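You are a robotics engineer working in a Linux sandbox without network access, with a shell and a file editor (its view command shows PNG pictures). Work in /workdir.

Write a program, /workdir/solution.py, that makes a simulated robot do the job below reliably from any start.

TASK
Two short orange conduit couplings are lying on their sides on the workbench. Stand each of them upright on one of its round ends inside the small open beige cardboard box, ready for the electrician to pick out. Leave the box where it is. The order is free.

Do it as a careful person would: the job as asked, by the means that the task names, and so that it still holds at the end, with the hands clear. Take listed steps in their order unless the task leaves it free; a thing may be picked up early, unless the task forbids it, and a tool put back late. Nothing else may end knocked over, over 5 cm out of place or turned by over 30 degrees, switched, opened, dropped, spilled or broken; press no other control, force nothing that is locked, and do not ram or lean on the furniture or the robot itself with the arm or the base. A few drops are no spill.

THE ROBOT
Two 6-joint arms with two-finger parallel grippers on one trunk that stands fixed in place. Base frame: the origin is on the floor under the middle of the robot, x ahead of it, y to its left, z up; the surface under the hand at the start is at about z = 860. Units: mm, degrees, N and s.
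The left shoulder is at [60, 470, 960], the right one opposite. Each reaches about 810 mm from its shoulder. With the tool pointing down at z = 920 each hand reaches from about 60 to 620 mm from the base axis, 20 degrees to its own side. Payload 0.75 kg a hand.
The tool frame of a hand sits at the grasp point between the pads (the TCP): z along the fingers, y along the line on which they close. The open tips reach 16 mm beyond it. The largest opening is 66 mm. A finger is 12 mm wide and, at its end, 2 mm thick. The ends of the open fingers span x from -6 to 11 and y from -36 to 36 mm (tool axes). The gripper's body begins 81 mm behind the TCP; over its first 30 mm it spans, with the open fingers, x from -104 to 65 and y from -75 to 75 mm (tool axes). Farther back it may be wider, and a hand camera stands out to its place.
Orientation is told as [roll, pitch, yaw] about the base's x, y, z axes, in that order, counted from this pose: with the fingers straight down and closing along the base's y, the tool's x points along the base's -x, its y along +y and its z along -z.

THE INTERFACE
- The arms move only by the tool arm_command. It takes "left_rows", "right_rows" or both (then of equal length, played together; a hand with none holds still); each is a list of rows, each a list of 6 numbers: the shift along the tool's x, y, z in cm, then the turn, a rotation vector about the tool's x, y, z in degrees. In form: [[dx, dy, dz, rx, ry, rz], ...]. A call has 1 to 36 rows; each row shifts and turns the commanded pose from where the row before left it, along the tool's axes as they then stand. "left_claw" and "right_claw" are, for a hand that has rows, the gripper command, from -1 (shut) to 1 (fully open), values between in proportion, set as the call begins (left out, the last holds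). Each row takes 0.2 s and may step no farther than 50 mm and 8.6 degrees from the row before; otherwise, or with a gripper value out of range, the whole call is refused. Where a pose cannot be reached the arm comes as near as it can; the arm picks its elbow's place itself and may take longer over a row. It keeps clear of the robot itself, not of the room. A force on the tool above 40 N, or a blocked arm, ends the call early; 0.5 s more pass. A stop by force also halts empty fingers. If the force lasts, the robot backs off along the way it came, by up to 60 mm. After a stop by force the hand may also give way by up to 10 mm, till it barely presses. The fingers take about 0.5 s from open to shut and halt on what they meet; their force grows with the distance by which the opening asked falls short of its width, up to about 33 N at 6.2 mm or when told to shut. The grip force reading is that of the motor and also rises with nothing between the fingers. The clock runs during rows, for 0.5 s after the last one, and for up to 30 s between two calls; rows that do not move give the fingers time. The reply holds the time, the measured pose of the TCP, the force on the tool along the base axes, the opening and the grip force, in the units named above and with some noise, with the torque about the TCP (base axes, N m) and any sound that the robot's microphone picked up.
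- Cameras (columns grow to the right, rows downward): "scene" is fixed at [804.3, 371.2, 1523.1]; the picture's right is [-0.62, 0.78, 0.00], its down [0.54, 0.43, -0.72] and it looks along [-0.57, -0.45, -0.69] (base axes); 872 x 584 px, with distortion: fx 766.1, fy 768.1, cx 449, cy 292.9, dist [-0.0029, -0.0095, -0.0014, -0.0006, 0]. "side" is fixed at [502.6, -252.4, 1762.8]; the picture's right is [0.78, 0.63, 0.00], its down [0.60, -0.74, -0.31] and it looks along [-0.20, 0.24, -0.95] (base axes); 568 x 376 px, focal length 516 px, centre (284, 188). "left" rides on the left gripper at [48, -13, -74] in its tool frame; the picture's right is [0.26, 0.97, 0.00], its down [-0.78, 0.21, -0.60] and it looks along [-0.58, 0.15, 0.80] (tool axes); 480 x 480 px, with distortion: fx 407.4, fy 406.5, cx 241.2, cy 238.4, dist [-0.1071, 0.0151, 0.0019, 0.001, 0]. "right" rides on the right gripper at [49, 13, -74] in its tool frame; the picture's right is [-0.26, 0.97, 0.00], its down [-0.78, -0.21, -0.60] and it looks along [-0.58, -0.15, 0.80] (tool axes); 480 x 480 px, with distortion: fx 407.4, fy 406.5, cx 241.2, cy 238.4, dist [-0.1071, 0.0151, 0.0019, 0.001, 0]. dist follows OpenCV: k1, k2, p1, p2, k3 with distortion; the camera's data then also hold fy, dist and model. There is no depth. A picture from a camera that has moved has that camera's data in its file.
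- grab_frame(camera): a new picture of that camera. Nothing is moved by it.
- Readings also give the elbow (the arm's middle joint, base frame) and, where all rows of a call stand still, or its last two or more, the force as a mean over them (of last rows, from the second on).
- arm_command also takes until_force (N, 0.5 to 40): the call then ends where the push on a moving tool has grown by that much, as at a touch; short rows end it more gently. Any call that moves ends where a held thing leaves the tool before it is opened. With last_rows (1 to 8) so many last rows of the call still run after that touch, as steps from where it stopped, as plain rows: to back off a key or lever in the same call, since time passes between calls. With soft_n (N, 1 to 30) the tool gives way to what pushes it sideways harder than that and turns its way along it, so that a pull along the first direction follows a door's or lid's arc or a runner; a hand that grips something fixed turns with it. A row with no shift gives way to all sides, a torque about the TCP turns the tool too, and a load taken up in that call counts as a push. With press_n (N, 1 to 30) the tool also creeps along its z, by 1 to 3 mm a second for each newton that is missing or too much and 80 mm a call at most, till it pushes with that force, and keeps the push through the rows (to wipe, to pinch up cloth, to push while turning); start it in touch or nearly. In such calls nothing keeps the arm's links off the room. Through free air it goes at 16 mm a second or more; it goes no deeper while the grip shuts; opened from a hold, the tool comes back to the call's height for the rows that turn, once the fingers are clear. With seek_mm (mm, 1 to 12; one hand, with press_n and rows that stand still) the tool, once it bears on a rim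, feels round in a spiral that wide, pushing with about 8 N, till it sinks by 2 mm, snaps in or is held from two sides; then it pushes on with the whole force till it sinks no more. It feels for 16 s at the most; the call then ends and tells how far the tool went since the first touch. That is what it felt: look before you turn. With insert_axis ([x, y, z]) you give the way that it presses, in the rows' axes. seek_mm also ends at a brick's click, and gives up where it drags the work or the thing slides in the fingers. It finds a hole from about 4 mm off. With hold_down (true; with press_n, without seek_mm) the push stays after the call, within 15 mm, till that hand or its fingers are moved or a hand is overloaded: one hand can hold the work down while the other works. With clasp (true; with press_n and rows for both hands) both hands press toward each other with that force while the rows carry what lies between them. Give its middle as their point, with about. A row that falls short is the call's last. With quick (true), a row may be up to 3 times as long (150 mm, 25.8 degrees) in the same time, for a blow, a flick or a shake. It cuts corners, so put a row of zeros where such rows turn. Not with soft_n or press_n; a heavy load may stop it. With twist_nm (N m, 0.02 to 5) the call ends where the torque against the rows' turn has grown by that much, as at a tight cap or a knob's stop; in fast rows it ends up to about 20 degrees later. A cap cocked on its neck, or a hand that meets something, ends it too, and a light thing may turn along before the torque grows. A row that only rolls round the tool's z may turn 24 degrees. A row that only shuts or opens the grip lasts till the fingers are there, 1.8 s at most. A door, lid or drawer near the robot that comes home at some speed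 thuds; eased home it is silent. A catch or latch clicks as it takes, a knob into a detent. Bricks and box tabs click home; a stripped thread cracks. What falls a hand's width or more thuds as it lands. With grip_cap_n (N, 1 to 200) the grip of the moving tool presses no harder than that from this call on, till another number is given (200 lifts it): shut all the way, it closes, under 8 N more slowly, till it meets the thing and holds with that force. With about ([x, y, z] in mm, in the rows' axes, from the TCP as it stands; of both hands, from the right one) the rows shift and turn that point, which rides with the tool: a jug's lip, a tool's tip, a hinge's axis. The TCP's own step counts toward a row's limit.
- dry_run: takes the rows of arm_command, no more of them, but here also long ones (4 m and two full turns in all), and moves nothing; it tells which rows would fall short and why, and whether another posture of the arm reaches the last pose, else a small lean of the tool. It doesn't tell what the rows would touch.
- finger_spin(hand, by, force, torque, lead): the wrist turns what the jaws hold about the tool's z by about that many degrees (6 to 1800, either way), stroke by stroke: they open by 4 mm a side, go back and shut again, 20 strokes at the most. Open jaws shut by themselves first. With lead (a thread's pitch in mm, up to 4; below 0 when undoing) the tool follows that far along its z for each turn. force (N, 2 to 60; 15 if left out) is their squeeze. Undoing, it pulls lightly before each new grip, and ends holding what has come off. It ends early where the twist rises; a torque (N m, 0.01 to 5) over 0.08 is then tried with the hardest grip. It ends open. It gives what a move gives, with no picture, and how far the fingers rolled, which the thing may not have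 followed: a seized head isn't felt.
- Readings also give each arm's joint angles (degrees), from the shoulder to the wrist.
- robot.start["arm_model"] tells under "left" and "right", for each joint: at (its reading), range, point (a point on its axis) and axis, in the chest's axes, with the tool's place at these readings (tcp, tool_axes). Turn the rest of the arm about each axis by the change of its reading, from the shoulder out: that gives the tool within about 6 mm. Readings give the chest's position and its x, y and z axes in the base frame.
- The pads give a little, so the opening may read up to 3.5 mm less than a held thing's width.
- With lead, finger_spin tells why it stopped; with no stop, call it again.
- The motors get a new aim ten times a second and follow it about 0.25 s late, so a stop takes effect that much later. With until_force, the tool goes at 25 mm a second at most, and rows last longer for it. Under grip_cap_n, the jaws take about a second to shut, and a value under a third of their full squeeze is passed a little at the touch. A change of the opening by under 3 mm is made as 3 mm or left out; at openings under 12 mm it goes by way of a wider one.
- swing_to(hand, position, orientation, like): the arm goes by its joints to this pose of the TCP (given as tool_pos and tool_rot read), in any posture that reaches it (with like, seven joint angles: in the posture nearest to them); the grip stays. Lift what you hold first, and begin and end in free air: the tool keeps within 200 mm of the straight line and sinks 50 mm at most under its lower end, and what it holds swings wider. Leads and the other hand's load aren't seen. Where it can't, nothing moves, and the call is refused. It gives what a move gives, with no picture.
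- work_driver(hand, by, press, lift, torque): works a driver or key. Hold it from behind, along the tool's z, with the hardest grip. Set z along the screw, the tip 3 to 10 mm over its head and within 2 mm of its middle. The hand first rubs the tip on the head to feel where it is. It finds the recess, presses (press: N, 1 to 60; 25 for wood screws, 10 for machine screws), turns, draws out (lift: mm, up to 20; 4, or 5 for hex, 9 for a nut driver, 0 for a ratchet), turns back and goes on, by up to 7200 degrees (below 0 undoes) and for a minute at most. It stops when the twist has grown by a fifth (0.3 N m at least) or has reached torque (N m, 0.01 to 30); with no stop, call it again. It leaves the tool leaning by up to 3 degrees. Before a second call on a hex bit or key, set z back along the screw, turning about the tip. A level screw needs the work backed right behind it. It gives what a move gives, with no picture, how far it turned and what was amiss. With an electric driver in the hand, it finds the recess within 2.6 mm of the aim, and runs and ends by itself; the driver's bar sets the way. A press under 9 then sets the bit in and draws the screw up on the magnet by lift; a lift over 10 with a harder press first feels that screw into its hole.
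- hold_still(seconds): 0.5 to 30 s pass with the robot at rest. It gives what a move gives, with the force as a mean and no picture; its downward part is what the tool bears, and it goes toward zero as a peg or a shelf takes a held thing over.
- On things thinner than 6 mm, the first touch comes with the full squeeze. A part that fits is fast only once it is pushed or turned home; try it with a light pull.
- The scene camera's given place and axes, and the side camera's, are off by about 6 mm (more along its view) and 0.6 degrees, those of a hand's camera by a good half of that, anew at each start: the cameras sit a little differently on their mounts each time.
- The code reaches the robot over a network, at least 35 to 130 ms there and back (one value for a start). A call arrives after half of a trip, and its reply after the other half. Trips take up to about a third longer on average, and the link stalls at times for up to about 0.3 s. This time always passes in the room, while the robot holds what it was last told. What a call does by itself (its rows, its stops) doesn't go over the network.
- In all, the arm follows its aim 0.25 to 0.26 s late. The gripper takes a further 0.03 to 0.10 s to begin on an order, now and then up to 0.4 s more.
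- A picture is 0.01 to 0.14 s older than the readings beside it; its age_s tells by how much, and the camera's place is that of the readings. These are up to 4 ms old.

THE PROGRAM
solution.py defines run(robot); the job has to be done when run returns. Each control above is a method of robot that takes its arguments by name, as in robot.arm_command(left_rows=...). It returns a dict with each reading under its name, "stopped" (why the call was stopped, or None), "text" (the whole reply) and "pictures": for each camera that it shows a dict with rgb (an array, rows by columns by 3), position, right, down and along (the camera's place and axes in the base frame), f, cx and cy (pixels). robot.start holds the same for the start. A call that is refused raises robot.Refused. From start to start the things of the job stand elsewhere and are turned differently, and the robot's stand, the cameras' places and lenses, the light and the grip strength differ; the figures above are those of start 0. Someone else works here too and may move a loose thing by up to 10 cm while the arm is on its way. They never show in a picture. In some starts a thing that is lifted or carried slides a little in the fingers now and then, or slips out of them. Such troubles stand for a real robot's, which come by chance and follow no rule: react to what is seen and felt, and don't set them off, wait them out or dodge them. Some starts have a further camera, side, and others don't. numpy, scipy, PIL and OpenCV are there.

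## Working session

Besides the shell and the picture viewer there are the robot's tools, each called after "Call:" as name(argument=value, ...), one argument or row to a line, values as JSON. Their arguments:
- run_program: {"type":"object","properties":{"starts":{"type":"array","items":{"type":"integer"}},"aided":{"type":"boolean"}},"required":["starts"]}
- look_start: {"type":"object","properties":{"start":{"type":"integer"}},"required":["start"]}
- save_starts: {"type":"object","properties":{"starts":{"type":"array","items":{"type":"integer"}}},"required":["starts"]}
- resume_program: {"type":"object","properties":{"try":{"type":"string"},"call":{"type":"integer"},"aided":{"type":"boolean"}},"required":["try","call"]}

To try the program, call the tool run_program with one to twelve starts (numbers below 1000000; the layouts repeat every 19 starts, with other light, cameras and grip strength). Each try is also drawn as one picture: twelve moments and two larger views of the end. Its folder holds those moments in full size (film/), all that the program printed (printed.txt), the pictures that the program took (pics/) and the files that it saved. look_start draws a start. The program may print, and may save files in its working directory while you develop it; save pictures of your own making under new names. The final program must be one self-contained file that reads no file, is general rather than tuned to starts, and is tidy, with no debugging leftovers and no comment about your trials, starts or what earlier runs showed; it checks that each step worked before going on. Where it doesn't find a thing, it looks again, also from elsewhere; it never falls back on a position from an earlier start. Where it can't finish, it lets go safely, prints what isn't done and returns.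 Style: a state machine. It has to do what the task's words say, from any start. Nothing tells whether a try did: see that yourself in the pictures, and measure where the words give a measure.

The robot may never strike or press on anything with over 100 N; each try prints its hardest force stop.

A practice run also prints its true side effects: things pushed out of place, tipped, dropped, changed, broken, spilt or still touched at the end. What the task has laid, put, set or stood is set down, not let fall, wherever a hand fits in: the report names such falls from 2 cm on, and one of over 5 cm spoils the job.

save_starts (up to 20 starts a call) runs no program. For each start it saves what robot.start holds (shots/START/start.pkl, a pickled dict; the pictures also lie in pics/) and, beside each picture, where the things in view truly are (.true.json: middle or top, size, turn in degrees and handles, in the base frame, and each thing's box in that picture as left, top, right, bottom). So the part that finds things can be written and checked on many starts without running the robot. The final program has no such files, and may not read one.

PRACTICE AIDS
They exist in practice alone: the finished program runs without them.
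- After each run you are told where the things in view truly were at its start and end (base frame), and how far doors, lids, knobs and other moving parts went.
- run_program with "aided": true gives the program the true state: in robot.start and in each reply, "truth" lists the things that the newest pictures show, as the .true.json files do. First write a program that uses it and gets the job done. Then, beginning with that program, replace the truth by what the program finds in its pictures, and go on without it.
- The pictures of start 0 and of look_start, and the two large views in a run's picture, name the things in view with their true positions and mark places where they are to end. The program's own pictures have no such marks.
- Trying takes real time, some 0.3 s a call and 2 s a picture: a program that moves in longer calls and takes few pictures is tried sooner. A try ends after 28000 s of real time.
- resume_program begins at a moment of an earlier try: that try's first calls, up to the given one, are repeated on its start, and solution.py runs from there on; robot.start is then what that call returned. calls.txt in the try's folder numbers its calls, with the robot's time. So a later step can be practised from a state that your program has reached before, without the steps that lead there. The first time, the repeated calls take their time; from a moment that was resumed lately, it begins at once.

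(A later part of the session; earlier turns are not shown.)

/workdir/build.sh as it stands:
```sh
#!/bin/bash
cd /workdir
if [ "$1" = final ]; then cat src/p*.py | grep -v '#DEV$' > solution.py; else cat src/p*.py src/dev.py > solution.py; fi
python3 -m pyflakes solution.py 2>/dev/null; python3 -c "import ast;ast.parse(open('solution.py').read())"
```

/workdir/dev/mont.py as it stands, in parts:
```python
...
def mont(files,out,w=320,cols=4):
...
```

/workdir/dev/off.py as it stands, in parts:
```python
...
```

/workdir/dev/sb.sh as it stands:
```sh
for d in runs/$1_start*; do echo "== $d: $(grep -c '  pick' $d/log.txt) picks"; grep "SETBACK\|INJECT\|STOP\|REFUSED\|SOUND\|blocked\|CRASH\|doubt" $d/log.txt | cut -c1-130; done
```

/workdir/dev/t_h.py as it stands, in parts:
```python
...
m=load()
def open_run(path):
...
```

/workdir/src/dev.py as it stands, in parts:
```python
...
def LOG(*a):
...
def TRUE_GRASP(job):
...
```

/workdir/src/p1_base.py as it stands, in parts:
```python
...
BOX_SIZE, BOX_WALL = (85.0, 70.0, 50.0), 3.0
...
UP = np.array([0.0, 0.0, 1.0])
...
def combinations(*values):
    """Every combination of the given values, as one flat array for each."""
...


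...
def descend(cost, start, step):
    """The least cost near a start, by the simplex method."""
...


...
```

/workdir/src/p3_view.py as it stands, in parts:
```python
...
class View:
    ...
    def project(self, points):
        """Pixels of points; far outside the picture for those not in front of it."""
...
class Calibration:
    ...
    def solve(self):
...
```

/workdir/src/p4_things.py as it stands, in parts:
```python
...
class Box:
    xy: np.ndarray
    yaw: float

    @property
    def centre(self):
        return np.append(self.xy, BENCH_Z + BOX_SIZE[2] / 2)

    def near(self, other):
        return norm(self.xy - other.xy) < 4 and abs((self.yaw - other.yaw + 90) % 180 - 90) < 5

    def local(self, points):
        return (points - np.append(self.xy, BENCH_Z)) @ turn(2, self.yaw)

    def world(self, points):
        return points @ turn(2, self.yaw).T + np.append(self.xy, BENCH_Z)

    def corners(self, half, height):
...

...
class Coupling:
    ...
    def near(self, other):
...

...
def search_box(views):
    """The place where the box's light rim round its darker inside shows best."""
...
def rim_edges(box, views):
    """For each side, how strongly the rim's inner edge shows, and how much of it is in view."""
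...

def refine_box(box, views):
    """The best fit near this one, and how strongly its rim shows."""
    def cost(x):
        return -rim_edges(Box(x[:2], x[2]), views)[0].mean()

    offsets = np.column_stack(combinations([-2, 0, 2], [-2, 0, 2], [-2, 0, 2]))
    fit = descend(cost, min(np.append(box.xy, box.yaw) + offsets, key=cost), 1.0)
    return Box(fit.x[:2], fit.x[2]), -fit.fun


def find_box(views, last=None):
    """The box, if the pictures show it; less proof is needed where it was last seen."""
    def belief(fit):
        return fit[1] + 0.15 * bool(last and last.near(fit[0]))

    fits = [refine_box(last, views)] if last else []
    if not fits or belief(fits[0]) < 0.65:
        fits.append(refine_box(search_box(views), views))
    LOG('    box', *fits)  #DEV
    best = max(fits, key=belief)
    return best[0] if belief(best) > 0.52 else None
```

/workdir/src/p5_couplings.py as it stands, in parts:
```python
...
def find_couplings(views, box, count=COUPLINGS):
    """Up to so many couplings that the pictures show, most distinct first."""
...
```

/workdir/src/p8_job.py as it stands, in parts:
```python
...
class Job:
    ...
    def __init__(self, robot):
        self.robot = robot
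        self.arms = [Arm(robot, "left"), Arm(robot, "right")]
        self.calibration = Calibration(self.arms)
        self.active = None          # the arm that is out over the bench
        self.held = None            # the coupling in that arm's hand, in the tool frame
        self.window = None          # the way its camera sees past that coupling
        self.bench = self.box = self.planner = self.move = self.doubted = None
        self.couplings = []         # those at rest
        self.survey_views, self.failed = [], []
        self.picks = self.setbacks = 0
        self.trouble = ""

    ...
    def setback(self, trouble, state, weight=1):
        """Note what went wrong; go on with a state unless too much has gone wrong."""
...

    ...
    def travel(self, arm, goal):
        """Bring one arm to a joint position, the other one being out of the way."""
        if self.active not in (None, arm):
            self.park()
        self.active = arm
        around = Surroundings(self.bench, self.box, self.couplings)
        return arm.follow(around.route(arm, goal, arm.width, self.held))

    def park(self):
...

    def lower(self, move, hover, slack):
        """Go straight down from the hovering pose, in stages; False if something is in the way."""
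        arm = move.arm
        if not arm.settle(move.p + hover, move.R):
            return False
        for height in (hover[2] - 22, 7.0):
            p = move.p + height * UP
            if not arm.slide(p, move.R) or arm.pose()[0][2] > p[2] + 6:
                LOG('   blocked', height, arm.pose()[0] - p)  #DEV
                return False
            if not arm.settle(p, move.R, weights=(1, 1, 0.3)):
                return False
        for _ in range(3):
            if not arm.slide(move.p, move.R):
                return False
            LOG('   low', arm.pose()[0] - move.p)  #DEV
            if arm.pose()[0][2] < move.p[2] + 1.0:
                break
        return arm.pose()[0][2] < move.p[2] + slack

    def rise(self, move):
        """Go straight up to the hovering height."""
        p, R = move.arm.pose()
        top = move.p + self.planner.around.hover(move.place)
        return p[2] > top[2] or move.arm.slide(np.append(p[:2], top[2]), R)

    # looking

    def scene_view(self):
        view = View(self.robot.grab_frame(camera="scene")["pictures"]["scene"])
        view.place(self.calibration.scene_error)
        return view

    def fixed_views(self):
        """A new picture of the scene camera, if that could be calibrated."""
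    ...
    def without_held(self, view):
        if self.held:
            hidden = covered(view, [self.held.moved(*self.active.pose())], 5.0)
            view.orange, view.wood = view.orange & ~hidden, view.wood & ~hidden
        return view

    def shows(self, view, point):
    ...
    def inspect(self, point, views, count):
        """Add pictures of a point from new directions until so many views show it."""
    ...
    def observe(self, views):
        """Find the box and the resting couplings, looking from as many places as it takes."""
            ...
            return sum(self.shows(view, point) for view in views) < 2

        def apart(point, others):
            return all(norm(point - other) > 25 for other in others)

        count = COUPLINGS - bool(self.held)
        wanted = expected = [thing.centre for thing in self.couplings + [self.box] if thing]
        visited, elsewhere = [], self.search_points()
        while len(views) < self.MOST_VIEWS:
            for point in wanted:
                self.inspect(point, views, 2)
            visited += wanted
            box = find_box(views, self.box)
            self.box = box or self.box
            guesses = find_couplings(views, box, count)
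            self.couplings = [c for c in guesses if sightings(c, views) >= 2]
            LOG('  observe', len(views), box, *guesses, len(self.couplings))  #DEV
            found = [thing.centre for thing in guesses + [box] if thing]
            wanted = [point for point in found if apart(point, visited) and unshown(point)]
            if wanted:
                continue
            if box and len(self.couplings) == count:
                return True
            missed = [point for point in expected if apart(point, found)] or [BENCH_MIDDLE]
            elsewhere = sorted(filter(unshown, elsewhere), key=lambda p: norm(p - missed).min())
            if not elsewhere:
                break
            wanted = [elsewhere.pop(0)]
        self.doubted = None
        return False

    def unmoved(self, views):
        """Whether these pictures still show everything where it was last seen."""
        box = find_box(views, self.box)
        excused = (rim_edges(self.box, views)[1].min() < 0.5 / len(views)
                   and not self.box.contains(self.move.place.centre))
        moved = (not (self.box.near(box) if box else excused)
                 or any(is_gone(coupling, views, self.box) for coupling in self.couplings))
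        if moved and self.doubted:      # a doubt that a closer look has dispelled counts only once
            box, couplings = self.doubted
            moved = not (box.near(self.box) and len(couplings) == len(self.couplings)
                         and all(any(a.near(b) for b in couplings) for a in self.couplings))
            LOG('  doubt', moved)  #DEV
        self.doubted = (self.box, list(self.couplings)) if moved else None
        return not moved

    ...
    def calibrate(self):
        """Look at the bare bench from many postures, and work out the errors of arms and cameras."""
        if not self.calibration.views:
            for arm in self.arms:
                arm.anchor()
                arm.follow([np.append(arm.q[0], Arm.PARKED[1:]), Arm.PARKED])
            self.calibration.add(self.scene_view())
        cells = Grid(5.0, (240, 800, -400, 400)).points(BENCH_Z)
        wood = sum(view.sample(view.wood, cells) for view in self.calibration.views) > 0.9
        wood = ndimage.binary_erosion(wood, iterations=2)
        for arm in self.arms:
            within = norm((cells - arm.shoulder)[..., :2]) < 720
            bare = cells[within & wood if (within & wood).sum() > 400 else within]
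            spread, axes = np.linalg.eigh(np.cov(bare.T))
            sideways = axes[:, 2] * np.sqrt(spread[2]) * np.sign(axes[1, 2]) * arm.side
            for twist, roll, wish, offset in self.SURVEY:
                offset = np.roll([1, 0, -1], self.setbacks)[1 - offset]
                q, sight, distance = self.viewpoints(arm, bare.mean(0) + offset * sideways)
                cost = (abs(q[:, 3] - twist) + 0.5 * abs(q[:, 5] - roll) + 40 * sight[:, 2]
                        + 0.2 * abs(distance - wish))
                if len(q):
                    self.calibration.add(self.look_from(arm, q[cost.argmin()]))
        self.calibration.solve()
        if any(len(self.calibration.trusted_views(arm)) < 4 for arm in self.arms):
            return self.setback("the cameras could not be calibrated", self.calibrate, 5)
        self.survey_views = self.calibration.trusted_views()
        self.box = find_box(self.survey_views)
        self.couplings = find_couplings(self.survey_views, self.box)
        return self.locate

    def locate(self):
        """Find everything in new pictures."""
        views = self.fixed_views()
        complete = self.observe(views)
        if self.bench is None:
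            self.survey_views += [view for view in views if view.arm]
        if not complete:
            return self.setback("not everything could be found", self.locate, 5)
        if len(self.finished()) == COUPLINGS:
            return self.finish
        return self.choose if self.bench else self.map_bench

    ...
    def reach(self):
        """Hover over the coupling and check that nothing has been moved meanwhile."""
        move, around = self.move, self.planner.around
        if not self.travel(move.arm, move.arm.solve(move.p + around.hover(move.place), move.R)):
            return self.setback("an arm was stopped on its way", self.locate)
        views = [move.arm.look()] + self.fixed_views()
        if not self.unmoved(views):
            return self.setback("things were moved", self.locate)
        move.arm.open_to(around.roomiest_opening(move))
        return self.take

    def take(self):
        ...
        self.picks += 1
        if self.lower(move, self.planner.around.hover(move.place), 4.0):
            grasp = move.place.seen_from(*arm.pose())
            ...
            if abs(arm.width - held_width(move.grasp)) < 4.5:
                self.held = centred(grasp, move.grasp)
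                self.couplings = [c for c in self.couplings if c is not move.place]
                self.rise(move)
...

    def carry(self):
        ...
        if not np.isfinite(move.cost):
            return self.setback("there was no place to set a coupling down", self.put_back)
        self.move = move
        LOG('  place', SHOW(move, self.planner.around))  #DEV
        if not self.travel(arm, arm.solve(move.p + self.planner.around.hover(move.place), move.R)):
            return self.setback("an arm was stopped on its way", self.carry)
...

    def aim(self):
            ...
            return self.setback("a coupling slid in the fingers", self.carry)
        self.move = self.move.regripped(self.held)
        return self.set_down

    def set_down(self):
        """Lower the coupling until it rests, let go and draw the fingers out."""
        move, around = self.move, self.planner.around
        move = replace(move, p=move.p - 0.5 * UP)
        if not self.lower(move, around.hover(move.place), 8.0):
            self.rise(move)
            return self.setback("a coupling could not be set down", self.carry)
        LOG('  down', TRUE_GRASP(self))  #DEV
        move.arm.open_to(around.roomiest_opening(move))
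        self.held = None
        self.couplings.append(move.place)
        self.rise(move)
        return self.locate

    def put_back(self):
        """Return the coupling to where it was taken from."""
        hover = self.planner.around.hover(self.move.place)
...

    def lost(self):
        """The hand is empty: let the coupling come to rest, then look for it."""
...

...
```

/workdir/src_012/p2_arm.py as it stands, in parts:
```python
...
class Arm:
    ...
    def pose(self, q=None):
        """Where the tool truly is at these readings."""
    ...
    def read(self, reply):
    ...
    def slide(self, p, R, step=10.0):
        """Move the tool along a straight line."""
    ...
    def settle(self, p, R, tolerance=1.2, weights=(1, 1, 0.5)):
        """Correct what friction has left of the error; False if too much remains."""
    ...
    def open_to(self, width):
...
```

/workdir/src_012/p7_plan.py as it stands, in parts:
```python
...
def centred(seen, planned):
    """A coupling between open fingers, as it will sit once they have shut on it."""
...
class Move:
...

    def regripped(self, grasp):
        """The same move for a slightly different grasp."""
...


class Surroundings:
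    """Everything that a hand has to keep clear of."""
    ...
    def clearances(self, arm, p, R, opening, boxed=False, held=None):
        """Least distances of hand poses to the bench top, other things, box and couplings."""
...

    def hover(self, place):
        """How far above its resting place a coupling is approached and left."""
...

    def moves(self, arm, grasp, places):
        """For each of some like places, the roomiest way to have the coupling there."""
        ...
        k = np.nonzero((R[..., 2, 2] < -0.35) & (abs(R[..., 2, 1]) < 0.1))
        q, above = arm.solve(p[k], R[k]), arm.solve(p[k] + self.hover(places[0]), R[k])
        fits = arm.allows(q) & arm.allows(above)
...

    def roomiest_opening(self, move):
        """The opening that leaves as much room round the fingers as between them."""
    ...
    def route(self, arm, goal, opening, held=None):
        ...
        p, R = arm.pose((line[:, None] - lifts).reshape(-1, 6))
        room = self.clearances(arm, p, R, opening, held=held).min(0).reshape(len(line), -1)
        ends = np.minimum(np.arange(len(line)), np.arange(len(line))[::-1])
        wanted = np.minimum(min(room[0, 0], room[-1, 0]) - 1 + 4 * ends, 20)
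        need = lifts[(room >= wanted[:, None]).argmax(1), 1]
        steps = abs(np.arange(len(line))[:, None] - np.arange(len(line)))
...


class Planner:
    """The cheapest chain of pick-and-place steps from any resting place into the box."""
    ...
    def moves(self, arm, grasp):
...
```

```bash
cd /workdir && bash dev/sb.sh 013 | uniq -f1 -c | cut -c5-; grep -v "settle \|seen\|  fit\|mouth\|gone?\|grasp\|STATE" runs/013_start678/log.txt | sed -n '4,34p' | cut -c1-170
```

```text
  1 == runs/013_start639: 5 picks
  1 [103#50] INJECT stale couplings C(648.3 167.2 873.0|-0.98 0.20 0.00) C(645.7 46.0 873.0|-0.22 0.98 0.00)
  1 [115#53] SETBACK things were moved
  1 [207#106] INJECT stale box B(425.0 119.3 106.3)
  1 [243#130] SETBACK things were moved
  1 == runs/013_start678: 3 picks
  1 [74#39] INJECT stale couplings C(547.3 97.9 873.0|1.00 -0.04 0.00) C(580.4 185.9 873.0|0.61 0.79 0.00)
  1 [98#44] SETBACK things were moved
  1 [185#98] INJECT stale box B(460.6 96.6 88.5)
  4 [265#139] SETBACK things were moved
  1 == runs/013_start717: 4 picks
  1 [75#37] INJECT stale couplings C(414.4 -136.0 873.0|-0.59 0.80 0.00) C(567.3 143.6 873.0|0.88 0.47 0.00)
  1 [85#40] SETBACK things were moved
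  1 [121#60] INJECT stale box B(491.8 -17.1 22.9)
  1 [160#84] SETBACK things were moved
  1 == runs/013_start756: 5 picks
  1 [94#45] INJECT stale couplings C(630.5 123.9 873.0|-0.58 0.82 0.00) C(384.5 22.9 873.0|-0.41 0.91 0.00)
  1 [112#49] SETBACK things were moved
  1 [201#99] INJECT stale box B(400.6 188.1 98.6)
  1 [231#117] SETBACK things were moved
  1 == runs/013_start795: 6 picks
  1 [83#45] INJECT stale couplings C(511.3 -14.8 873.0|-0.96 0.27 0.00) C(410.0 -45.4 873.0|-0.95 0.31 0.00)
  1 [95#48] SETBACK things were moved
  1 [124#61]   doubt True
  1 [124#61] SETBACK things were moved
  1 [169#91] SETBACK a coupling slid in the fingers
  1 [218#127] INJECT stale box B(529.7 99.8 134.0)
  1 [260#155] SETBACK things were moved
[74#39]   observe 5 B(367.1 131.7 89.7) C(488.7 69.4 873.0|1.00 0.05 0.00) C(509.9 225.8 873.0|0.69 0.72 0.00) 2
[74#39] INJECT stale couplings C(547.3 97.9 873.0|1.00 -0.04 0.00) C(580.4 185.9 873.0|0.61 0.79 0.00)
[74#39]   pick left -36 lie[547.  98.] tilt 54 op 46 cl [ 4 10 12 50] c 2.6 q [ 49.  36.  88. -72.  40. 101.]
[98#44]     box (B(369.3 131.6 90.3) 0.44) (B(447.1 131.5 87.1) 0.36)
[98#44] SETBACK things were moved
[107#51]     box (B(367.2 131.9 89.4) 0.82)
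[107#51]   observe 4 B(367.2 131.9 89.4) C(488.9 69.4 873.0|1.00 0.05 0.00) C(509.9 225.6 873.0|0.69 0.73 0.00) 2
[110#53]     box (B(367.4 131.8 89.7) 0.81)
[110#53]   observe 5 B(367.4 131.8 89.7) C(488.9 69.4 873.0|1.00 0.04 0.00) C(509.9 225.6 873.0|0.69 0.73 0.00) 2
[110#53]   pick left -51 lie[489.  69.] tilt 39 op 44 cl [ 4 36  6 99] c 3.3 q [ 54.  37.  79. -42.  52.  81.]
[121#56]     box (B(368.5 131.2 89.7) 0.53)
[126#60]    low [-0.8 -0.6 -0.3]
[128#61]   gripped 25.6 C(-4.8 0.7 14.9|-0.78 0.00 0.63)
[130#63]   held 25.6 C(-4.8 0.0 14.9|0.78 -0.00 -0.63) C(-4.3 0.0 13.6|0.77 0.00 -0.63) C(488.3 69.5 917.4|-1.00 -0.05 -0.00) c[486, 73, 917] y-177.0 t0 s[363, 135, 885] 
[130#63]   place left -51 stand[456. 160.] tilt 51 op 46 cl [15 13 28 20] c 1.7 q [19. 45. 67. 48. 93. 61.]
[135#65]   held 25.6 C(-4.3 0.0 13.6|0.77 0.00 -0.63) C(-3.2 -0.0 11.6|0.75 0.00 -0.66) C(456.5 161.6 923.7|0.02 0.02 1.00) c[451, 165, 921] y-109.0 t89 s[363, 135, 885] 
[135#66]     box (B(367.3 131.6 89.6) 0.8)
[141#71]    low [-0.  -0.5  3.8]
[142#72]    low [ 0.2 -1.1  3.5]
[143#73]    low [ 0.3 -1.2  3.5]
[143#73]   down c[451, 162, 883] y-134.0 t88 s[363, 135, 885] y-90.0 t0 c[505, 230, 873] y-133.0 t0
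[160#87]     box (B(367.0 131.5 89.8) 0.79)
[160#87]   observe 6 B(367.0 131.5 89.8) C(510.0 226.2 873.0|0.69 0.73 0.00) C(456.5 158.5 882.5|0.00 0.00 1.00) 2
[160#87]   pick left 0 stand[457. 159.] tilt 0 op 46 cl [30 99 24 51] c 1.3 q [  38.   32.   72.    1.   77. -112.]
[174#91]     box (B(368.1 132.3 89.2) 0.64)
[181#96]    low [-1.3  0.8 -1.8]
[184#97]   gripped 26.2 C(3.7 1.4 21.7|-0.00 -0.00 -1.00)
[185#98] INJECT stale box B(460.6 96.6 88.5)
[185#99]   held 26.2 C(3.7 0.0 21.7|-0.00 -0.00 -1.00) C(4.9 0.0 19.7|0.03 -0.00 -1.00) C(456.9 159.9 929.8|0.03 0.01 1.00) c[451, 163, 928] y138.0 t90 s[363, 135, 885] y
[185#99]   place left -2 box[15.  0.] tilt 2 op 36 cl [30 99  2 81] c 0.4 q [ 40.  38.  62.   2.  81. 129.]
[197#102]   held 26.2 C(4.9 0.0 19.7|0.03 -0.00 -1.00) C(5.0 -0.0 19.4|0.03 -0.00 -1.00) C(462.2 111.8 947.6|0.00 -0.00 1.00) c[458, 117, 945] y69.0 t89 s[363, 135, 885] 
```

```bash
cd /workdir && grep -v "settle \|seen\|  fit\|mouth\|gone?\|grasp\|STATE" runs/013_start795/log.txt | sed -n '/stale box/,$p' | head -24 | cut -c1-200
```

```text
[218#127] INJECT stale box B(529.7 99.8 134.0)
[218#128]   held 25.4 C(7.2 0.0 23.0|-0.21 0.00 -0.98) C(6.8 -0.0 19.4|-0.15 0.00 -0.99) C(347.3 27.6 925.9|-0.05 0.02 1.00) c[329, -82, 873] y-25.0 t0 s[433, 87, 885] y130.0 t0 c[349, 25, 924] y-33.0
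[218#128]   place left 9 box[23.  0.] tilt 9 op 36 cl [30 99  2 99] c 1.1 q [35. 43. 53.  9. 75. -9.]
[224#130]   held 25.4 C(6.8 -0.0 19.4|-0.15 0.00 -0.99) C(5.7 -0.0 20.0|-0.14 0.00 -0.99) C(512.4 113.8 944.4|-0.01 0.01 1.00) c[329, -82, 873] y-25.0 t0 s[445, 95, 885] y137.0 t0 c[514, 109, 941] y-4
[224#131]     box (B(529.8 99.9 134.1) -0.01) (B(446.7 97.8 137.7) 0.56)
[240#141]     box (B(527.6 99.3 134.0) -0.01) (B(446.0 97.2 137.7) 0.48)
[240#141]   observe 7 None C(328.9 -78.9 873.0|-0.90 0.44 0.00) 1
[248#147]     box (B(528.4 99.1 133.4) -0.01) (B(446.4 97.4 137.5) 0.51)
[248#147]   observe 10 None C(328.9 -78.9 873.0|-0.90 0.44 0.00) 1
[252#149]     box (B(528.4 99.1 133.4) -0.01) (B(446.2 97.1 138.2) 0.62)
[252#149]   observe 11 B(446.2 97.1 138.2) C(328.9 -78.9 873.0|-0.90 0.44 0.00) 1
[260#155]     box (B(446.2 97.2 137.5) 0.73)
[260#155]   observe 14 B(446.2 97.2 137.5) C(328.9 -78.9 873.0|-0.90 0.44 0.00) 1
[260#155] SETBACK things were moved
[260#156]   held 25.3 C(5.7 -0.0 20.0|-0.14 0.00 -0.99) C(3.8 -0.0 28.9|-0.15 -0.00 -0.99) C(481.5 104.3 981.7|-0.33 0.06 0.94) c[329, -82, 873] y-25.0 t0 s[445, 95, 885] y137.0 t0 c[482, 103, 979] y1
[260#156]   place left 9 box[-15.  -0.] tilt 9 op 38 cl [38 99  3 99] c 0.4 q [43. 36. 64.  4. 72. 24.]
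[268#158]   held 25.3 C(3.8 -0.0 28.9|-0.15 -0.00 -0.99) C(3.9 -0.0 29.0|-0.17 0.00 -0.99) C(455.1 87.4 945.3|0.02 -0.00 1.00) c[329, -82, 873] y-25.0 t0 s[445, 95, 885] y137.0 t0 c[457, 84, 942] y-26
[268#159]     box (B(446.5 97.2 137.6) 0.61)
[273#164]    settled [-0.9 -0.5 -3.4]
[276#167]    low [ 0.  -0.4  3.9]
[277#168]    low [-0.  -0.5  3.9]
[278#169]    low [ 0.3 -0.6  3.8]
[278#169]   down c[329, -82, 873] y-25.0 t0 s[445, 95, 885] y137.0 t0 c[459, 83, 887] y-30.0 t88
[300#183]     box (B(445.8 97.8 137.2) 0.77)
```

```bash
cd /workdir && grep  "    box" runs/013_start678/log.txt | sed -n '10,22p' | cut -c1-120; grep -v "settle \|seen\|  fit\|mouth\|gone?\|grasp\|STATE" runs/013_start678/log.txt | grep "observe" | sed -n '5,8p' | cut -c1-120
cat > /tmp/e6.py <<'E'
import sys; sys.path.insert(0,'/workdir/dev')
from t_h import *
m.LOG=lambda *a:None
arms,view,meta,w=open_run('runs/013_start678'); ims=[]; b=m.Box(np.array([367.2,131.7]),89.7)
ns=[x['n'] for x in meta if 102<=x['n']<=125][:8]
for n in ns:
    v=view(n); im=v.rgb[...,::-1].copy()
    cv2.polylines(im,[v.project(b.corners(m.BOX_INNER,50)).astype(np.int32)],True,(0,255,0),1); ims.append(im); print(n,m.rim_edges(b,[v])[0]*100)
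mont(ims,'/workdir/pics/m.png',330,4)
E
python3 /tmp/e6.py
```

```text
[197#103]     box (B(464.5 95.7 77.7) 0.06) (B(447.2 128.6 97.3) 0.26)
[209#111]     box (B(458.5 94.6 85.6) 0.03) (B(442.5 153.7 94.0) 0.13)
[212#113]     box (B(458.5 94.6 85.6) 0.03) (B(442.5 154.0 94.0) 0.11)
[216#115]     box (B(458.4 95.0 86.3) 0.02) (B(448.2 154.5 3.8) 0.12)
[222#119]     box (B(458.6 94.6 86.0) 0.03) (B(448.2 154.5 3.9) 0.13)
[228#121]     box (B(458.6 94.6 86.0) 0.03) (B(448.2 154.5 3.9) 0.13)
[232#123]     box (B(458.6 94.6 86.0) 0.03) (B(448.2 154.5 3.9) 0.13)
[241#129]     box (B(458.6 94.6 86.0) 0.03) (B(758.9 -78.0 98.0) 0.15)
[247#131]     box (B(458.0 94.9 85.4) 0.05) (B(758.9 -78.0 98.0) 0.15)
[251#133]     box (B(458.0 94.9 85.4) 0.05) (B(760.9 -78.1 98.2) 0.15)
[259#137]     box (B(458.0 94.9 85.4) 0.05) (B(640.0 -66.0 94.5) 0.16)
[265#139]     box (B(458.0 94.9 85.4) 0.05) (B(638.9 -66.7 95.2) 0.15)
[274#143]     box (B(460.2 97.4 86.3) 0.01) (B(441.1 130.6 103.5) 0.21)
[209#111]   observe 6 None C(510.3 226.2 873.0|0.69 0.73 0.00) 1
[212#113]   observe 7 None C(510.2 226.3 873.0|0.69 0.73 0.00) 1
[216#115]   observe 8 None C(510.2 226.3 873.0|0.69 0.73 0.00) 1
[222#119]   observe 10 None C(510.2 226.3 873.0|0.69 0.73 0.00) 1
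102 [ 0.   0.   0.  95.2]
103 [51.3 94.8  0.  13.1]
105 [0. 0. 0. 0.]
107 [0. 0. 0. 0.]
109 [ 0.   0.   0.  16.1]
111 [0. 0. 0. 0.]
113 [0. 0. 0. 0.]
115 [0. 0. 0. 0.]
```

View /workdir/pics/m.png

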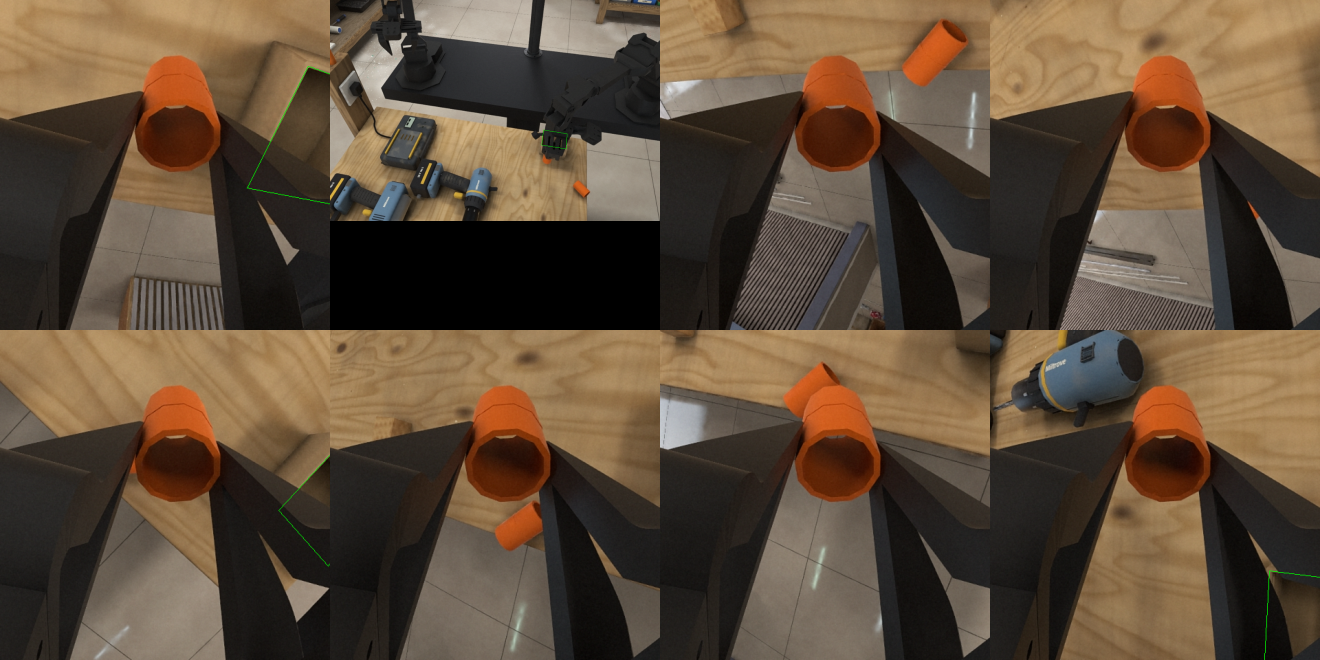

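```bash
cd /workdir && python3 - <<'E'
import sys; sys.path.insert(0,'dev'); from sub import sub
s=open('src/p4_things.py').read()
sub('p4_things.py',
('''    yaw: float

''','''    yaw: float
    evidence: float = 0.0       # how well the pictures bear out this place, from 0 to 1

    @property
    def sure(self):
        return self.evidence > 0.52

'''),
(s[s.index('def refine_box('):],'''def refine_box(box, views):
    """The best fit near this one."""
    def cost(x):
        return -rim_edges(Box(x[:2], x[2]), views)[0].mean()

    offsets = np.column_stack(combinations([-2, 0, 2], [-2, 0, 2], [-2, 0, 2]))
    fit = descend(cost, min(np.append(box.xy, box.yaw) + offsets, key=cost), 1.0)
    return Box(fit.x[:2], fit.x[2], -fit.fun)


def find_box(views, last=None):
    """The likeliest place of the box; where it was last seen it gets the benefit of the doubt."""
    fits = [refine_box(last, views)] if last else []
    if not fits or fits[0].evidence < 0.5:
        fits.append(refine_box(search_box(views), views))
    LOG('    box', *[(fit, fit.evidence) for fit in fits])  #DEV
    for fit in fits:
        fit.evidence += 0.15 * bool(last and last.near(fit))
    return max(fits, key=lambda fit: fit.evidence)


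'''))
sub('p1_base.py',('DARK =','HOVER = 64.0                                    # height of approach, clear of the box\'s rim\nDARK ='))
sub('p7_plan.py',
('''    def regripped(self''','''    @property
    def hovering(self):
        """The joint position right above this pose."""
        return self.arm.solve(self.p + HOVER * UP, self.R)

    def regripped(self'''),
(('    def hover(self, place)','    def moves(self, arm, grasp, places)'),''),
('self.hover(places[0])','HOVER * UP'),
('''        room = self.clearances(arm, p, R, opening, held=held).min(0).reshape(len(line), -1)
''','''        room = self.clearances(arm, p, R, opening, held=held)
        room[0] -= BOX_SIZE[2]      # stay above the box wherever someone may have put it
        room = room.min(0).reshape(len(line), -1)
'''))
sub('p8_job.py',
('self.planner = self.move = self.doubted = None','self.planner = self.doubted = None\n        self.move = self.taken = None       # the move in hand, and the last grip'),
(('    def lower(self','    # looking'),'''    def lower(self, move, slack):
        """Go straight down from the hovering pose, in stages; False if something is in the way."""
        arm = move.arm
        if not arm.settle(move.p + HOVER * UP, move.R):
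            return False
        for height in (36.0, 7.0):
            p = move.p + height * UP
            if not arm.slide(p, move.R) or arm.pose()[0][2] > p[2] + 6:
                LOG('   blocked', height, arm.pose()[0] - p)  #DEV
                return False
            if not arm.settle(p, move.R, weights=(1, 1, 0.3)):
                return False
        for _ in range(3):
            if not arm.slide(move.p, move.R):
                return False
            LOG('   low', arm.pose()[0] - move.p)  #DEV
            if arm.pose()[0][2] < move.p[2] + 1.0:
                break
        return arm.pose()[0][2] < move.p[2] + slack

    def rise(self, move):
        """Go straight up to the hovering height."""
        p, R = move.arm.pose()
        return move.arm.slide(np.append(p[:2], max(p[2], move.p[2] + HOVER)), R)

    def release(self):
        """Let go of the coupling at the place of the current move and draw the fingers out."""
        self.active.open_to(self.planner.around.roomiest_opening(self.move))
        self.held = None
        self.couplings.append(self.move.place)
        self.rise(self.move)

'''),
('while len(views) < self.MOST_VIEWS:','while len(views) < self.MOST_VIEWS / (2 if self.held else 1):'),
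('''            box = find_box(views, self.box)
            self.box = box or self.box
            guesses = find_couplings(views, box, count)
''','''            box = find_box(views, self.box)
            self.box = box if box.sure else self.box
            guesses = find_couplings(views, box if box.sure else None, count)
'''),
("len(views), box, *guesses","len(views), box if box.sure else None, *guesses"),
('guesses + [box] if thing]','guesses + [box] * (box.evidence > 0.3)]'),
('if box and len(self.couplings) == count:','if box.sure and len(self.couplings) == count:'),
('''            wanted = [elsewhere.pop(0)]
''','''            self.inspect(elsewhere.pop(0), views, 2)
            views[:] = [view for view in views if view.arm] + self.fixed_views()
'''),
('self.box.near(box) if box else excused','self.box.near(box) if box.sure else excused'),
('''        self.box = find_box(self.survey_views)
''','''        box = find_box(self.survey_views)
        self.box = box if box.sure else None
'''),
('''        move, around = self.move, self.planner.around
        if not self.travel(move.arm, move.arm.solve(move.p + around.hover(move.place), move.R)):''','''        move = self.move
        if not self.travel(move.arm, move.hovering):'''),
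('move.arm.open_to(around.roomiest_opening(move))\n        return self.take','move.arm.open_to(self.planner.around.roomiest_opening(move))\n        return self.take'),
('self.lower(move, self.planner.around.hover(move.place), 4.0)','self.lower(move, 4.0)'),
('self.held = centred(grasp, move.grasp)\n','self.held, self.taken = centred(grasp, move.grasp), move\n'),
('''            return self.setback("there was no place''','''            self.failed.append(self.taken)
            return self.setback("there was no place'''),
('arm.solve(move.p + self.planner.around.hover(move.place), move.R)','move.hovering'),
('''            complete = self.observe(views)
            self.planner = Planner(self.arms, Surroundings(self.bench, self.box, self.couplings))
            return self.setback("things were moved", self.carry, 1 if complete else 5)''','''            if not self.observe(views):
                return self.setback("not everything could be found", self.put_back, 2)
            self.planner = Planner(self.arms, Surroundings(self.bench, self.box, self.couplings))
            return self.setback("things were moved", self.carry)'''),
(('    def set_down(self)','    def lost(self)'),'''    def set_down(self):
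        """Lower the coupling until it rests, and let go."""
        if not self.lower(replace(self.move, p=self.move.p - 0.5 * UP), 8.0):
            self.rise(self.move)
            return self.setback("a coupling could not be set down", self.carry, 2)
        LOG('  down', TRUE_GRASP(self))  #DEV
        self.release()
        return self.locate

    def put_back(self):
        """Return the coupling to where it was taken from."""
        self.move = self.taken.regripped(self.held)
        self.travel(self.active, self.move.hovering)
        return self.set_down

'''),
(('        if self.held:\n            arm, self.move','        self.park()\n\n\ndef run'),'''        if self.held:
            self.put_back()
            self.lower(self.move, 8.0)
            self.release()
'''),
)
E
sed -i "s/^MODE = .*/MODE = 'drop'/" src/dev.py; ./build.sh; grep -n "hover" src/p*.py | grep -v '"""' | cut -c1-140; cat dev/t_plan.py | head -40
```

```text
src/p7_plan.py:43:    def hovering(self):
src/p8_job.py:310:        if not self.travel(move.arm, move.hovering):
src/p8_job.py:348:        if not self.travel(arm, move.hovering):
src/p8_job.py:380:        self.travel(self.active, self.move.hovering)
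import sys,re,time; sys.path.insert(0,'/workdir/dev')
from t_h import *
def world(path):
    w=pickle.load(open(path+'/world.pkl','rb'))
    class R: start=w['start']
    arms=[m.Arm(R,n) for n in ('left','right')]
    for a,e in zip(arms,w['errors']): a.errors=e
    b=m.Bench.__new__(m.Bench); vars(b).update(w['bench']); b.field=b.field.astype(float); b.grid=m.Grid(m.Bench.STEP)
    return arms,b,m.Box(*w['box']),[m.Coupling(*c) for c in w['couplings']]
def short(mv,S):
    g=mv.grasp.axis; k='B' if S.in_box(mv.place) else 'S' if mv.place.upright else 'L'
    op=S.roomiest_opening(mv); cl=S.clearances(mv.arm,mv.p[None],mv.R[None],op,S.in_box(mv.place))[:,0]
    return k+('(%d/%d)'%(cl[2],min(cl[3],9)) if k=='B' else '') , mv.arm.name[0]+('E' if abs(g[1])>.7 else str(round(np.degrees(np.arctan2(-g[0],-g[2])))))
def chain(arms,bench,box,cs):
    out=[];tot=0
    cs=sorted(cs,key=lambda c:m.norm(c.centre[:2]-box.xy))
    for i in range(len(cs)):
        P=m.Planner(arms,m.Surroundings(bench,box,cs[:i]+cs[i+1:])); s=''
        for k in range(5):
            mv=P.pick(cs[i],[])
            if k==0: tot+=mv.cost
            if not np.isfinite(mv.cost): s+=' INF'; break
            mv.arm.q=mv.arm.solve(mv.p,mv.R); pl=P.place(mv.arm,mv.grasp); cs[i]=pl.place
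            a,b=short(pl,P.around); s+=f' {b}>{a}'
            if P.around.in_box(pl.place): break
        out.append(s)
    return '%.1f'%tot+' ;'.join(out)
if __name__=='__main__':
    for path in sys.argv[2:]:
        r=[]
        for low in sys.argv[1].split(','):
            arms,b,box,cs=world(path)
            for a in arms: a.low[2]=float(low)
            r.append(chain(arms,b,box,cs).ljust(62))
        print(path[-7:],'|'.join(r),flush=True)
```

```bash
cd /workdir && (OMP_NUM_THREADS=1 python3 dev/t_plan.py 40 runs/012_start{190,229,268,307,346,385,424,463,502} > /tmp/a.txt & OMP_NUM_THREADS=1 python3 dev/t_plan.py 40 runs/012_start{541,580,619} runs/013_start* runs/011_start131 > /tmp/b.txt; wait); cat /tmp/a.txt /tmp/b.txt | sed 's/ *$//'
```

```text
tart190 8.3 l46>B(0/9) ; r56>S l26>B(0/7)
tart229 6.5 r-46>S l26>B(3/9) ; l-46>S l12>B(2/8)
tart268 7.1 lE>L l46>B(0/9) ; r56>S l26>B(1/8)
tart307 5.9 l46>B(0/9) ; r-41>S l31>B(1/8)
tart346 5.7 r-51>S l20>B(2/9) ; l51>S l12>B(2/9)
tart385 6.5 r90>L l-36>B(2/9) ; l-46>S l12>B(2/8)
tart424 6.6 l46>B(0/9) ; lE>L r-46>S l12>B(2/5)
tart463 5.3 l-36>B(2/9) ; l56>S l0>B(3/6)
tart502 8.2 rE>L l-46>S r0>B(3/9) ; lE>L l-46>S r0>B(3/9)
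tart541 4.9 r46>B(0/9) ; l-46>S l0>B(3/6)
tart580 5.2 r46>B(0/9) ; l56>S r12>B(2/8)
tart619 8.2 l46>B(-2/9) ; r56>S l31>B(1/9)
tart639 5.9 l-51>S l12>B(2/9) ; l-36>S l12>B(2/9)
tart678 5.7 l-51>S l0>B(3/9) ; l-46>S l0>B(3/9)
tart717 5.6 r46>B(0/9) ; l51>S r-12>B(2/9)
tart756 5.0 l46>B(0/9) ; l-46>S l12>B(2/8)
tart795 5.8 l-46>S l12>B(2/9) ; l56>S l0>B(3/9)
tart131 9.5 rE>L l-41>S l0>B(3/9) ; l-51>S l20>B(2/9)
```

Call:
run_program(
  starts=[834,873,913],
  aided=true,
)

```text
start 834: the program crashed; ended at 86 s after 38 calls; force stops 0; side effects: none; picture: runs/014_start834/film.png
truly, at the start (base frame, mm): conduit coupling middle [338.0, -79.0, 873.0], turned -96.0 degrees; small open box middle [446.0, 110.0, 885.0], turned 69.0 degrees; conduit coupling middle [710.0, 203.0, 873.0], turned 142.0 degrees; cordless drill direction switch middle [570.0, -25.0, 896.0], turned to 0.0 degrees (shut 0.0, open 40.0); cordless drill middle [577.0, -124.0, 891.0], turned 0.0 degrees; cordless drill trigger middle [608.0, -120.0, 891.0], slid to -0.0 (shut 0.0, open 7.0); battery charger middle [450.0, -340.0, 889.0], turned -180.0 degrees; battery pack middle [574.0, -235.0, 891.0], turned 0.0 degrees; cordless drill chuck middle [665.0, -70.0, 891.0], turned to 0.0 degrees (shut 0.0, open 360.0); pack one charge check button middle [629.0, -236.0, 879.0], slid to -0.0 (shut 0.0, open 4.0)
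truly, at the end (base frame, mm): conduit coupling middle [338.0, -79.0, 873.0], turned -96.0 degrees; small open box middle [446.0, 110.0, 885.0], turned 69.0 degrees; conduit coupling middle [710.0, 203.0, 873.0], turned 142.0 degrees; battery charger plug middle [375.0, -538.0, 1020.0], turned -180.0 degrees; cordless drill direction switch middle [570.0, -25.0, 896.0], turned to 0.0 degrees (shut 0.0, open 40.0); battery charger cord middle [398.0, -492.0, 894.0]; cordless drill middle [577.0, -124.0, 891.0], turned 0.0 degrees; battery charger middle [450.0, -340.0, 889.0], turned -180.0 degrees; cordless drill trigger middle [608.0, -120.0, 891.0], slid to -0.0 (shut 0.0, open 7.0); cordless drill chuck middle [665.0, -70.0, 891.0], turned to 0.0 degrees (shut 0.0, open 360.0); glue block middle [720.0, 67.0, 875.0], turned 0.0 degrees; battery pack middle [574.0, -235.0, 891.0], turned 0.0 degrees; pack one charge check button middle [629.0, -236.0, 879.0], slid to -0.0 (shut 0.0, open 4.0)
truly, parts that move: cordless drill direction switch turns from 0 (shut) to 40 (open) degrees: 0 at the start, 0 to 0 on the way, 0 at the end; cordless drill trigger slides from 0 (shut) to 7 (open) mm: -0 at the start, -0 to -0 on the way, -0 at the end; cordless drill chuck turns from 0 (shut) to 360 (open) degrees: 0 at the start, 0 to 0 on the way, 0 at the end; pack one charge check button slides from 0 (shut) to 4 (open) mm: -0 at the start, -0 to -0 on the way, -0 at the end; impact driver direction switch turns from 0 (shut) to 40 (open) degrees: 0 at the start, 0 to 0 on the way, 0 at the end; brad nailer trigger slides from 0 (shut) to 7 (open) mm: -0 at the start, -0 to -0 on the way, -0 at the end; nailer safety nose slides from 0 (shut) to 6 (open) mm: -0 at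 the start, -0 to -0 on the way, -0 at the end; impact driver chuck turns from 0 (shut) to 360 (open) degrees: 0 at the start, 0 to 0 on the way, 0 at the end
Traceback (most recent call last):
  File "solution.py", line 1703, in run
    try: _run(spy)
         ~~~~^^^^^
  File "solution.py", line 1647, in run
    Job(robot).run()
    ~~~~~~~~~~~~~~^^
  File "solution.py", line 1275, in run
    state = state()
  File "solution.py", line 1514, in locate
    complete = self.observe(views)
  File "solution.py", line 1436, in observe
    found = [thing.centre for thing in guesses + [box] * (box.evidence > 0.3)]
                                                 ~~~~~~^~~~~~~~~~~~~~~~~~~~~~
TypeError: can't multiply sequence by non-int of type 'numpy.bool'

start 873: the program crashed; ended at 70 s after 35 calls; force stops 0; side effects: none; picture: runs/014_start873/film.png
truly, at the start (base frame, mm): conduit coupling middle [388.0, -39.0, 873.0], turned 138.0 degrees; small open box middle [500.0, 34.0, 885.0], turned 177.0 degrees; conduit coupling middle [640.0, 89.0, 873.0], turned -38.0 degrees; cordless drill direction switch middle [620.0, -125.0, 896.0], turned to 0.0 degrees (shut 0.0, open 40.0); cordless drill middle [627.0, -224.0, 891.0], turned 0.0 degrees
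truly, at the end (base frame, mm): conduit coupling middle [388.0, -39.0, 873.0], turned 138.0 degrees; small open box middle [500.0, 34.0, 885.0], turned 177.0 degrees; conduit coupling middle [640.0, 89.0, 873.0], turned -38.0 degrees; cordless drill direction switch middle [620.0, -125.0, 896.0], turned to 0.0 degrees (shut 0.0, open 40.0); cordless drill middle [627.0, -224.0, 891.0], turned 0.0 degrees; glue block middle [770.0, 90.0, 875.0], turned 0.0 degrees; cordless drill chuck middle [715.0, -170.0, 891.0], turned to 0.0 degrees (shut 0.0, open 360.0); cordless drill trigger middle [658.0, -220.0, 891.0], slid to -0.0 (shut 0.0, open 7.0); battery pack middle [624.0, -335.0, 891.0], turned 0.0 degrees
truly, parts that move: cordless drill direction switch turns from 0 (shut) to 40 (open) degrees: 0 at the start, 0 to 0 on the way, 0 at the end; cordless drill chuck turns from 0 (shut) to 360 (open) degrees: 0 at the start, 0 to 0 on the way, 0 at the end; cordless drill trigger slides from 0 (shut) to 7 (open) mm: -0 at the start, -0 to -0 on the way, -0 at the end; brad nailer trigger slides from 0 (shut) to 7 (open) mm: -0 at the start, -0 to -0 on the way, -0 at the end; impact driver direction switch turns from 0 (shut) to 40 (open) degrees: 0 at the start, 0 to 0 on the way, 0 at the end; nailer safety nose slides from 0 (shut) to 6 (open) mm: -0 at the start, -0 to -0 on the way, -0 at the end
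Traceback (most recent call last):
  File "solution.py", line 1703, in run
    try: _run(spy)
         ~~~~^^^^^
  File "solution.py", line 1647, in run
    Job(robot).run()
    ~~~~~~~~~~~~~~^^
  File "solution.py", line 1275, in run
    state = state()
  File "solution.py", line 1514, in locate
    complete = self.observe(views)
  File "solution.py", line 1436, in observe
    found = [thing.centre for thing in guesses + [box] * (box.evidence > 0.3)]
                                                 ~~~~~~^~~~~~~~~~~~~~~~~~~~~~
TypeError: can't multiply sequence by non-int of type 'numpy.bool'

start 913: the program crashed; ended at 71 s after 37 calls; force stops 0; side effects: none; picture: runs/014_start913/film.png
truly, at the start (base frame, mm): conduit coupling middle [470.0, -98.0, 873.0], turned 105.0 degrees; small open box middle [436.0, 14.0, 885.0], turned 60.0 degrees; conduit coupling middle [628.0, 116.0, 873.0], turned 150.0 degrees; battery charger middle [500.0, -340.0, 889.0], turned -180.0 degrees; cordless drill direction switch middle [620.0, -25.0, 896.0], turned to 0.0 degrees (shut 0.0, open 40.0); cordless drill middle [627.0, -124.0, 891.0], turned 0.0 degrees
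truly, at the end (base frame, mm): conduit coupling middle [470.0, -98.0, 873.0], turned 105.0 degrees; small open box middle [436.0, 14.0, 885.0], turned 60.0 degrees; conduit coupling middle [628.0, 116.0, 873.0], turned 150.0 degrees; cordless drill direction switch middle [620.0, -25.0, 896.0], turned to 0.0 degrees (shut 0.0, open 40.0); cordless drill middle [627.0, -124.0, 891.0], turned 0.0 degrees; cordless drill trigger middle [658.0, -120.0, 891.0], slid to -0.0 (shut 0.0, open 7.0); cordless drill chuck middle [715.0, -70.0, 891.0], turned to 0.0 degrees (shut 0.0, open 360.0); battery pack middle [624.0, -235.0, 891.0], turned 0.0 degrees; glue block middle [770.0, -23.0, 875.0], turned 0.0 degrees; battery charger middle [500.0, -340.0, 889.0], turned -180.0 degrees
truly, parts that move: cordless drill direction switch turns from 0 (shut) to 40 (open) degrees: 0 at the start, 0 to 0 on the way, 0 at the end; cordless drill chuck turns from 0 (shut) to 360 (open) degrees: 0 at the start, 0 to 0 on the way, 0 at the end; cordless drill trigger slides from 0 (shut) to 7 (open) mm: -0 at the start, -0 to -0 on the way, -0 at the end; impact driver direction switch turns from 0 (shut) to 40 (open) degrees: 0 at the start, 0 to 0 on the way, 0 at the end; brad nailer trigger slides from 0 (shut) to 7 (open) mm: -0 at the start, -0 to -0 on the way, -0 at the end
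Traceback (most recent call last):
  File "solution.py", line 1703, in run
    try: _run(spy)
         ~~~~^^^^^
  File "solution.py", line 1647, in run
    Job(robot).run()
    ~~~~~~~~~~~~~~^^
  File "solution.py", line 1275, in run
    state = state()
  File "solution.py", line 1514, in locate
    complete = self.observe(views)
  File "solution.py", line 1436, in observe
    found = [thing.centre for thing in guesses + [box] * (box.evidence > 0.3)]
                                                 ~~~~~~^~~~~~~~~~~~~~~~~~~~~~
TypeError: can't multiply sequence by non-int of type 'numpy.bool'
```

```bash
cd /workdir && python3 - <<'E'
import sys; sys.path.insert(0,'dev'); from sub import sub
sub('p8_job.py',('found = [thing.centre for thing in guesses + [box] * (box.evidence > 0.3)]','found = [thing.centre for thing in guesses + ([box] if box.evidence > 0.3 else [])]'))
E
./build.sh
```

```text
(no output)
```

Call:
run_program(
  starts=[834,873],
  aided=true,
)

```text
start 834: the program ran to its end; ended at 296 s after 170 calls; force stops 0; side effects: none; picture: runs/015_start834/film.png
truly, at the start (base frame, mm): conduit coupling middle [338.0, -79.0, 873.0], turned -96.0 degrees; small open box middle [446.0, 110.0, 885.0], turned 69.0 degrees; conduit coupling middle [710.0, 203.0, 873.0], turned 142.0 degrees; cordless drill direction switch middle [570.0, -25.0, 896.0], turned to 0.0 degrees (shut 0.0, open 40.0); cordless drill middle [577.0, -124.0, 891.0], turned 0.0 degrees; cordless drill trigger middle [608.0, -120.0, 891.0], slid to -0.0 (shut 0.0, open 7.0); battery charger middle [450.0, -340.0, 889.0], turned -180.0 degrees; battery pack middle [574.0, -235.0, 891.0], turned 0.0 degrees; cordless drill chuck middle [665.0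, -70.0, 891.0], turned to 0.0 degrees (shut 0.0, open 360.0); pack one charge check button middle [629.0, -236.0, 879.0], slid to -0.0 (shut 0.0, open 4.0)
truly, at the end (base frame, mm): conduit coupling middle [459.0, 94.0, 886.0], turned -93.0 degrees; small open box middle [447.0, 110.0, 885.0], turned 69.0 degrees; conduit coupling middle [457.0, 127.0, 886.0], turned -62.0 degrees; battery charger plug middle [375.0, -538.0, 1020.0], turned -180.0 degrees; battery charger cord middle [398.0, -492.0, 894.0]; battery charger middle [450.0, -340.0, 889.0], turned -180.0 degrees; battery pack middle [574.0, -235.0, 891.0], turned 0.0 degrees
truly, parts that move: cordless drill direction switch turns from 0 (shut) to 40 (open) degrees: 0 at the start, 0 to 0 on the way, 0 at the end; cordless drill trigger slides from 0 (shut) to 7 (open) mm: -0 at the start, -0 to -0 on the way, -0 at the end; cordless drill chuck turns from 0 (shut) to 360 (open) degrees: 0 at the start, 0 to 0 on the way, 0 at the end; pack one charge check button slides from 0 (shut) to 4 (open) mm: -0 at the start, -0 to -0 on the way, -0 at the end; impact driver direction switch turns from 0 (shut) to 40 (open) degrees: 0 at the start, 0 to 0 on the way, 0 at the end; brad nailer trigger slides from 0 (shut) to 7 (open) mm: -0 at the start, -0 to -0 on the way, -0 at the end; nailer safety nose slides from 0 (shut) to 6 (open) mm: -0 at the start, -0 to -0 on the way, -0 at the end; impact driver chuck turns from 0 (shut) to 360 (open) degrees: 0 at the start, 0 to 0 on the way, 0 at the end
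Both couplings stand upright in the box.

start 873: the program ran to its end; ended at 294 s after 172 calls; force stops 0; side effects: none; picture: runs/015_start873/film.png
truly, at the start (base frame, mm): conduit coupling middle [388.0, -39.0, 873.0], turned 138.0 degrees; small open box middle [500.0, 34.0, 885.0], turned 177.0 degrees; conduit coupling middle [640.0, 89.0, 873.0], turned -38.0 degrees; cordless drill direction switch middle [620.0, -125.0, 896.0], turned to 0.0 degrees (shut 0.0, open 40.0); cordless drill middle [627.0, -224.0, 891.0], turned 0.0 degrees
truly, at the end (base frame, mm): conduit coupling middle [516.0, 14.0, 886.0], turned -167.0 degrees; small open box middle [501.0, 31.0, 885.0], turned 177.0 degrees; conduit coupling middle [486.0, 30.0, 886.0], turned 159.0 degrees; battery charger plug middle [425.0, -638.0, 1020.0], turned -180.0 degrees; battery charger middle [500.0, -440.0, 889.0], turned -180.0 degrees; battery charger cord middle [448.0, -592.0, 894.0]; battery pack middle [624.0, -335.0, 891.0], turned 0.0 degrees
truly, parts that move: cordless drill direction switch turns from 0 (shut) to 40 (open) degrees: 0 at the start, 0 to 0 on the way, 0 at the end; cordless drill chuck turns from 0 (shut) to 360 (open) degrees: 0 at the start, 0 to 0 on the way, 0 at the end; cordless drill trigger slides from 0 (shut) to 7 (open) mm: -0 at the start, -0 to -0 on the way, -0 at the end; brad nailer trigger slides from 0 (shut) to 7 (open) mm: -0 at the start, -0 to -0 on the way, -0 at the end; impact driver direction switch turns from 0 (shut) to 40 (open) degrees: 0 at the start, 0 to 0 on the way, 0 at the end; nailer safety nose slides from 0 (shut) to 6 (open) mm: -0 at the start, -0 to -0 on the way, -0 at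 the end; impact driver trigger slides from 0 (shut) to 7 (open) mm: -0 at the start, -0 to -0 on the way, -0 at the end; impact driver chuck turns from 0 (shut) to 360 (open) degrees: 0 at the start, 0 to 0 on the way, 0 at the end
Both couplings stand upright in the box.
```

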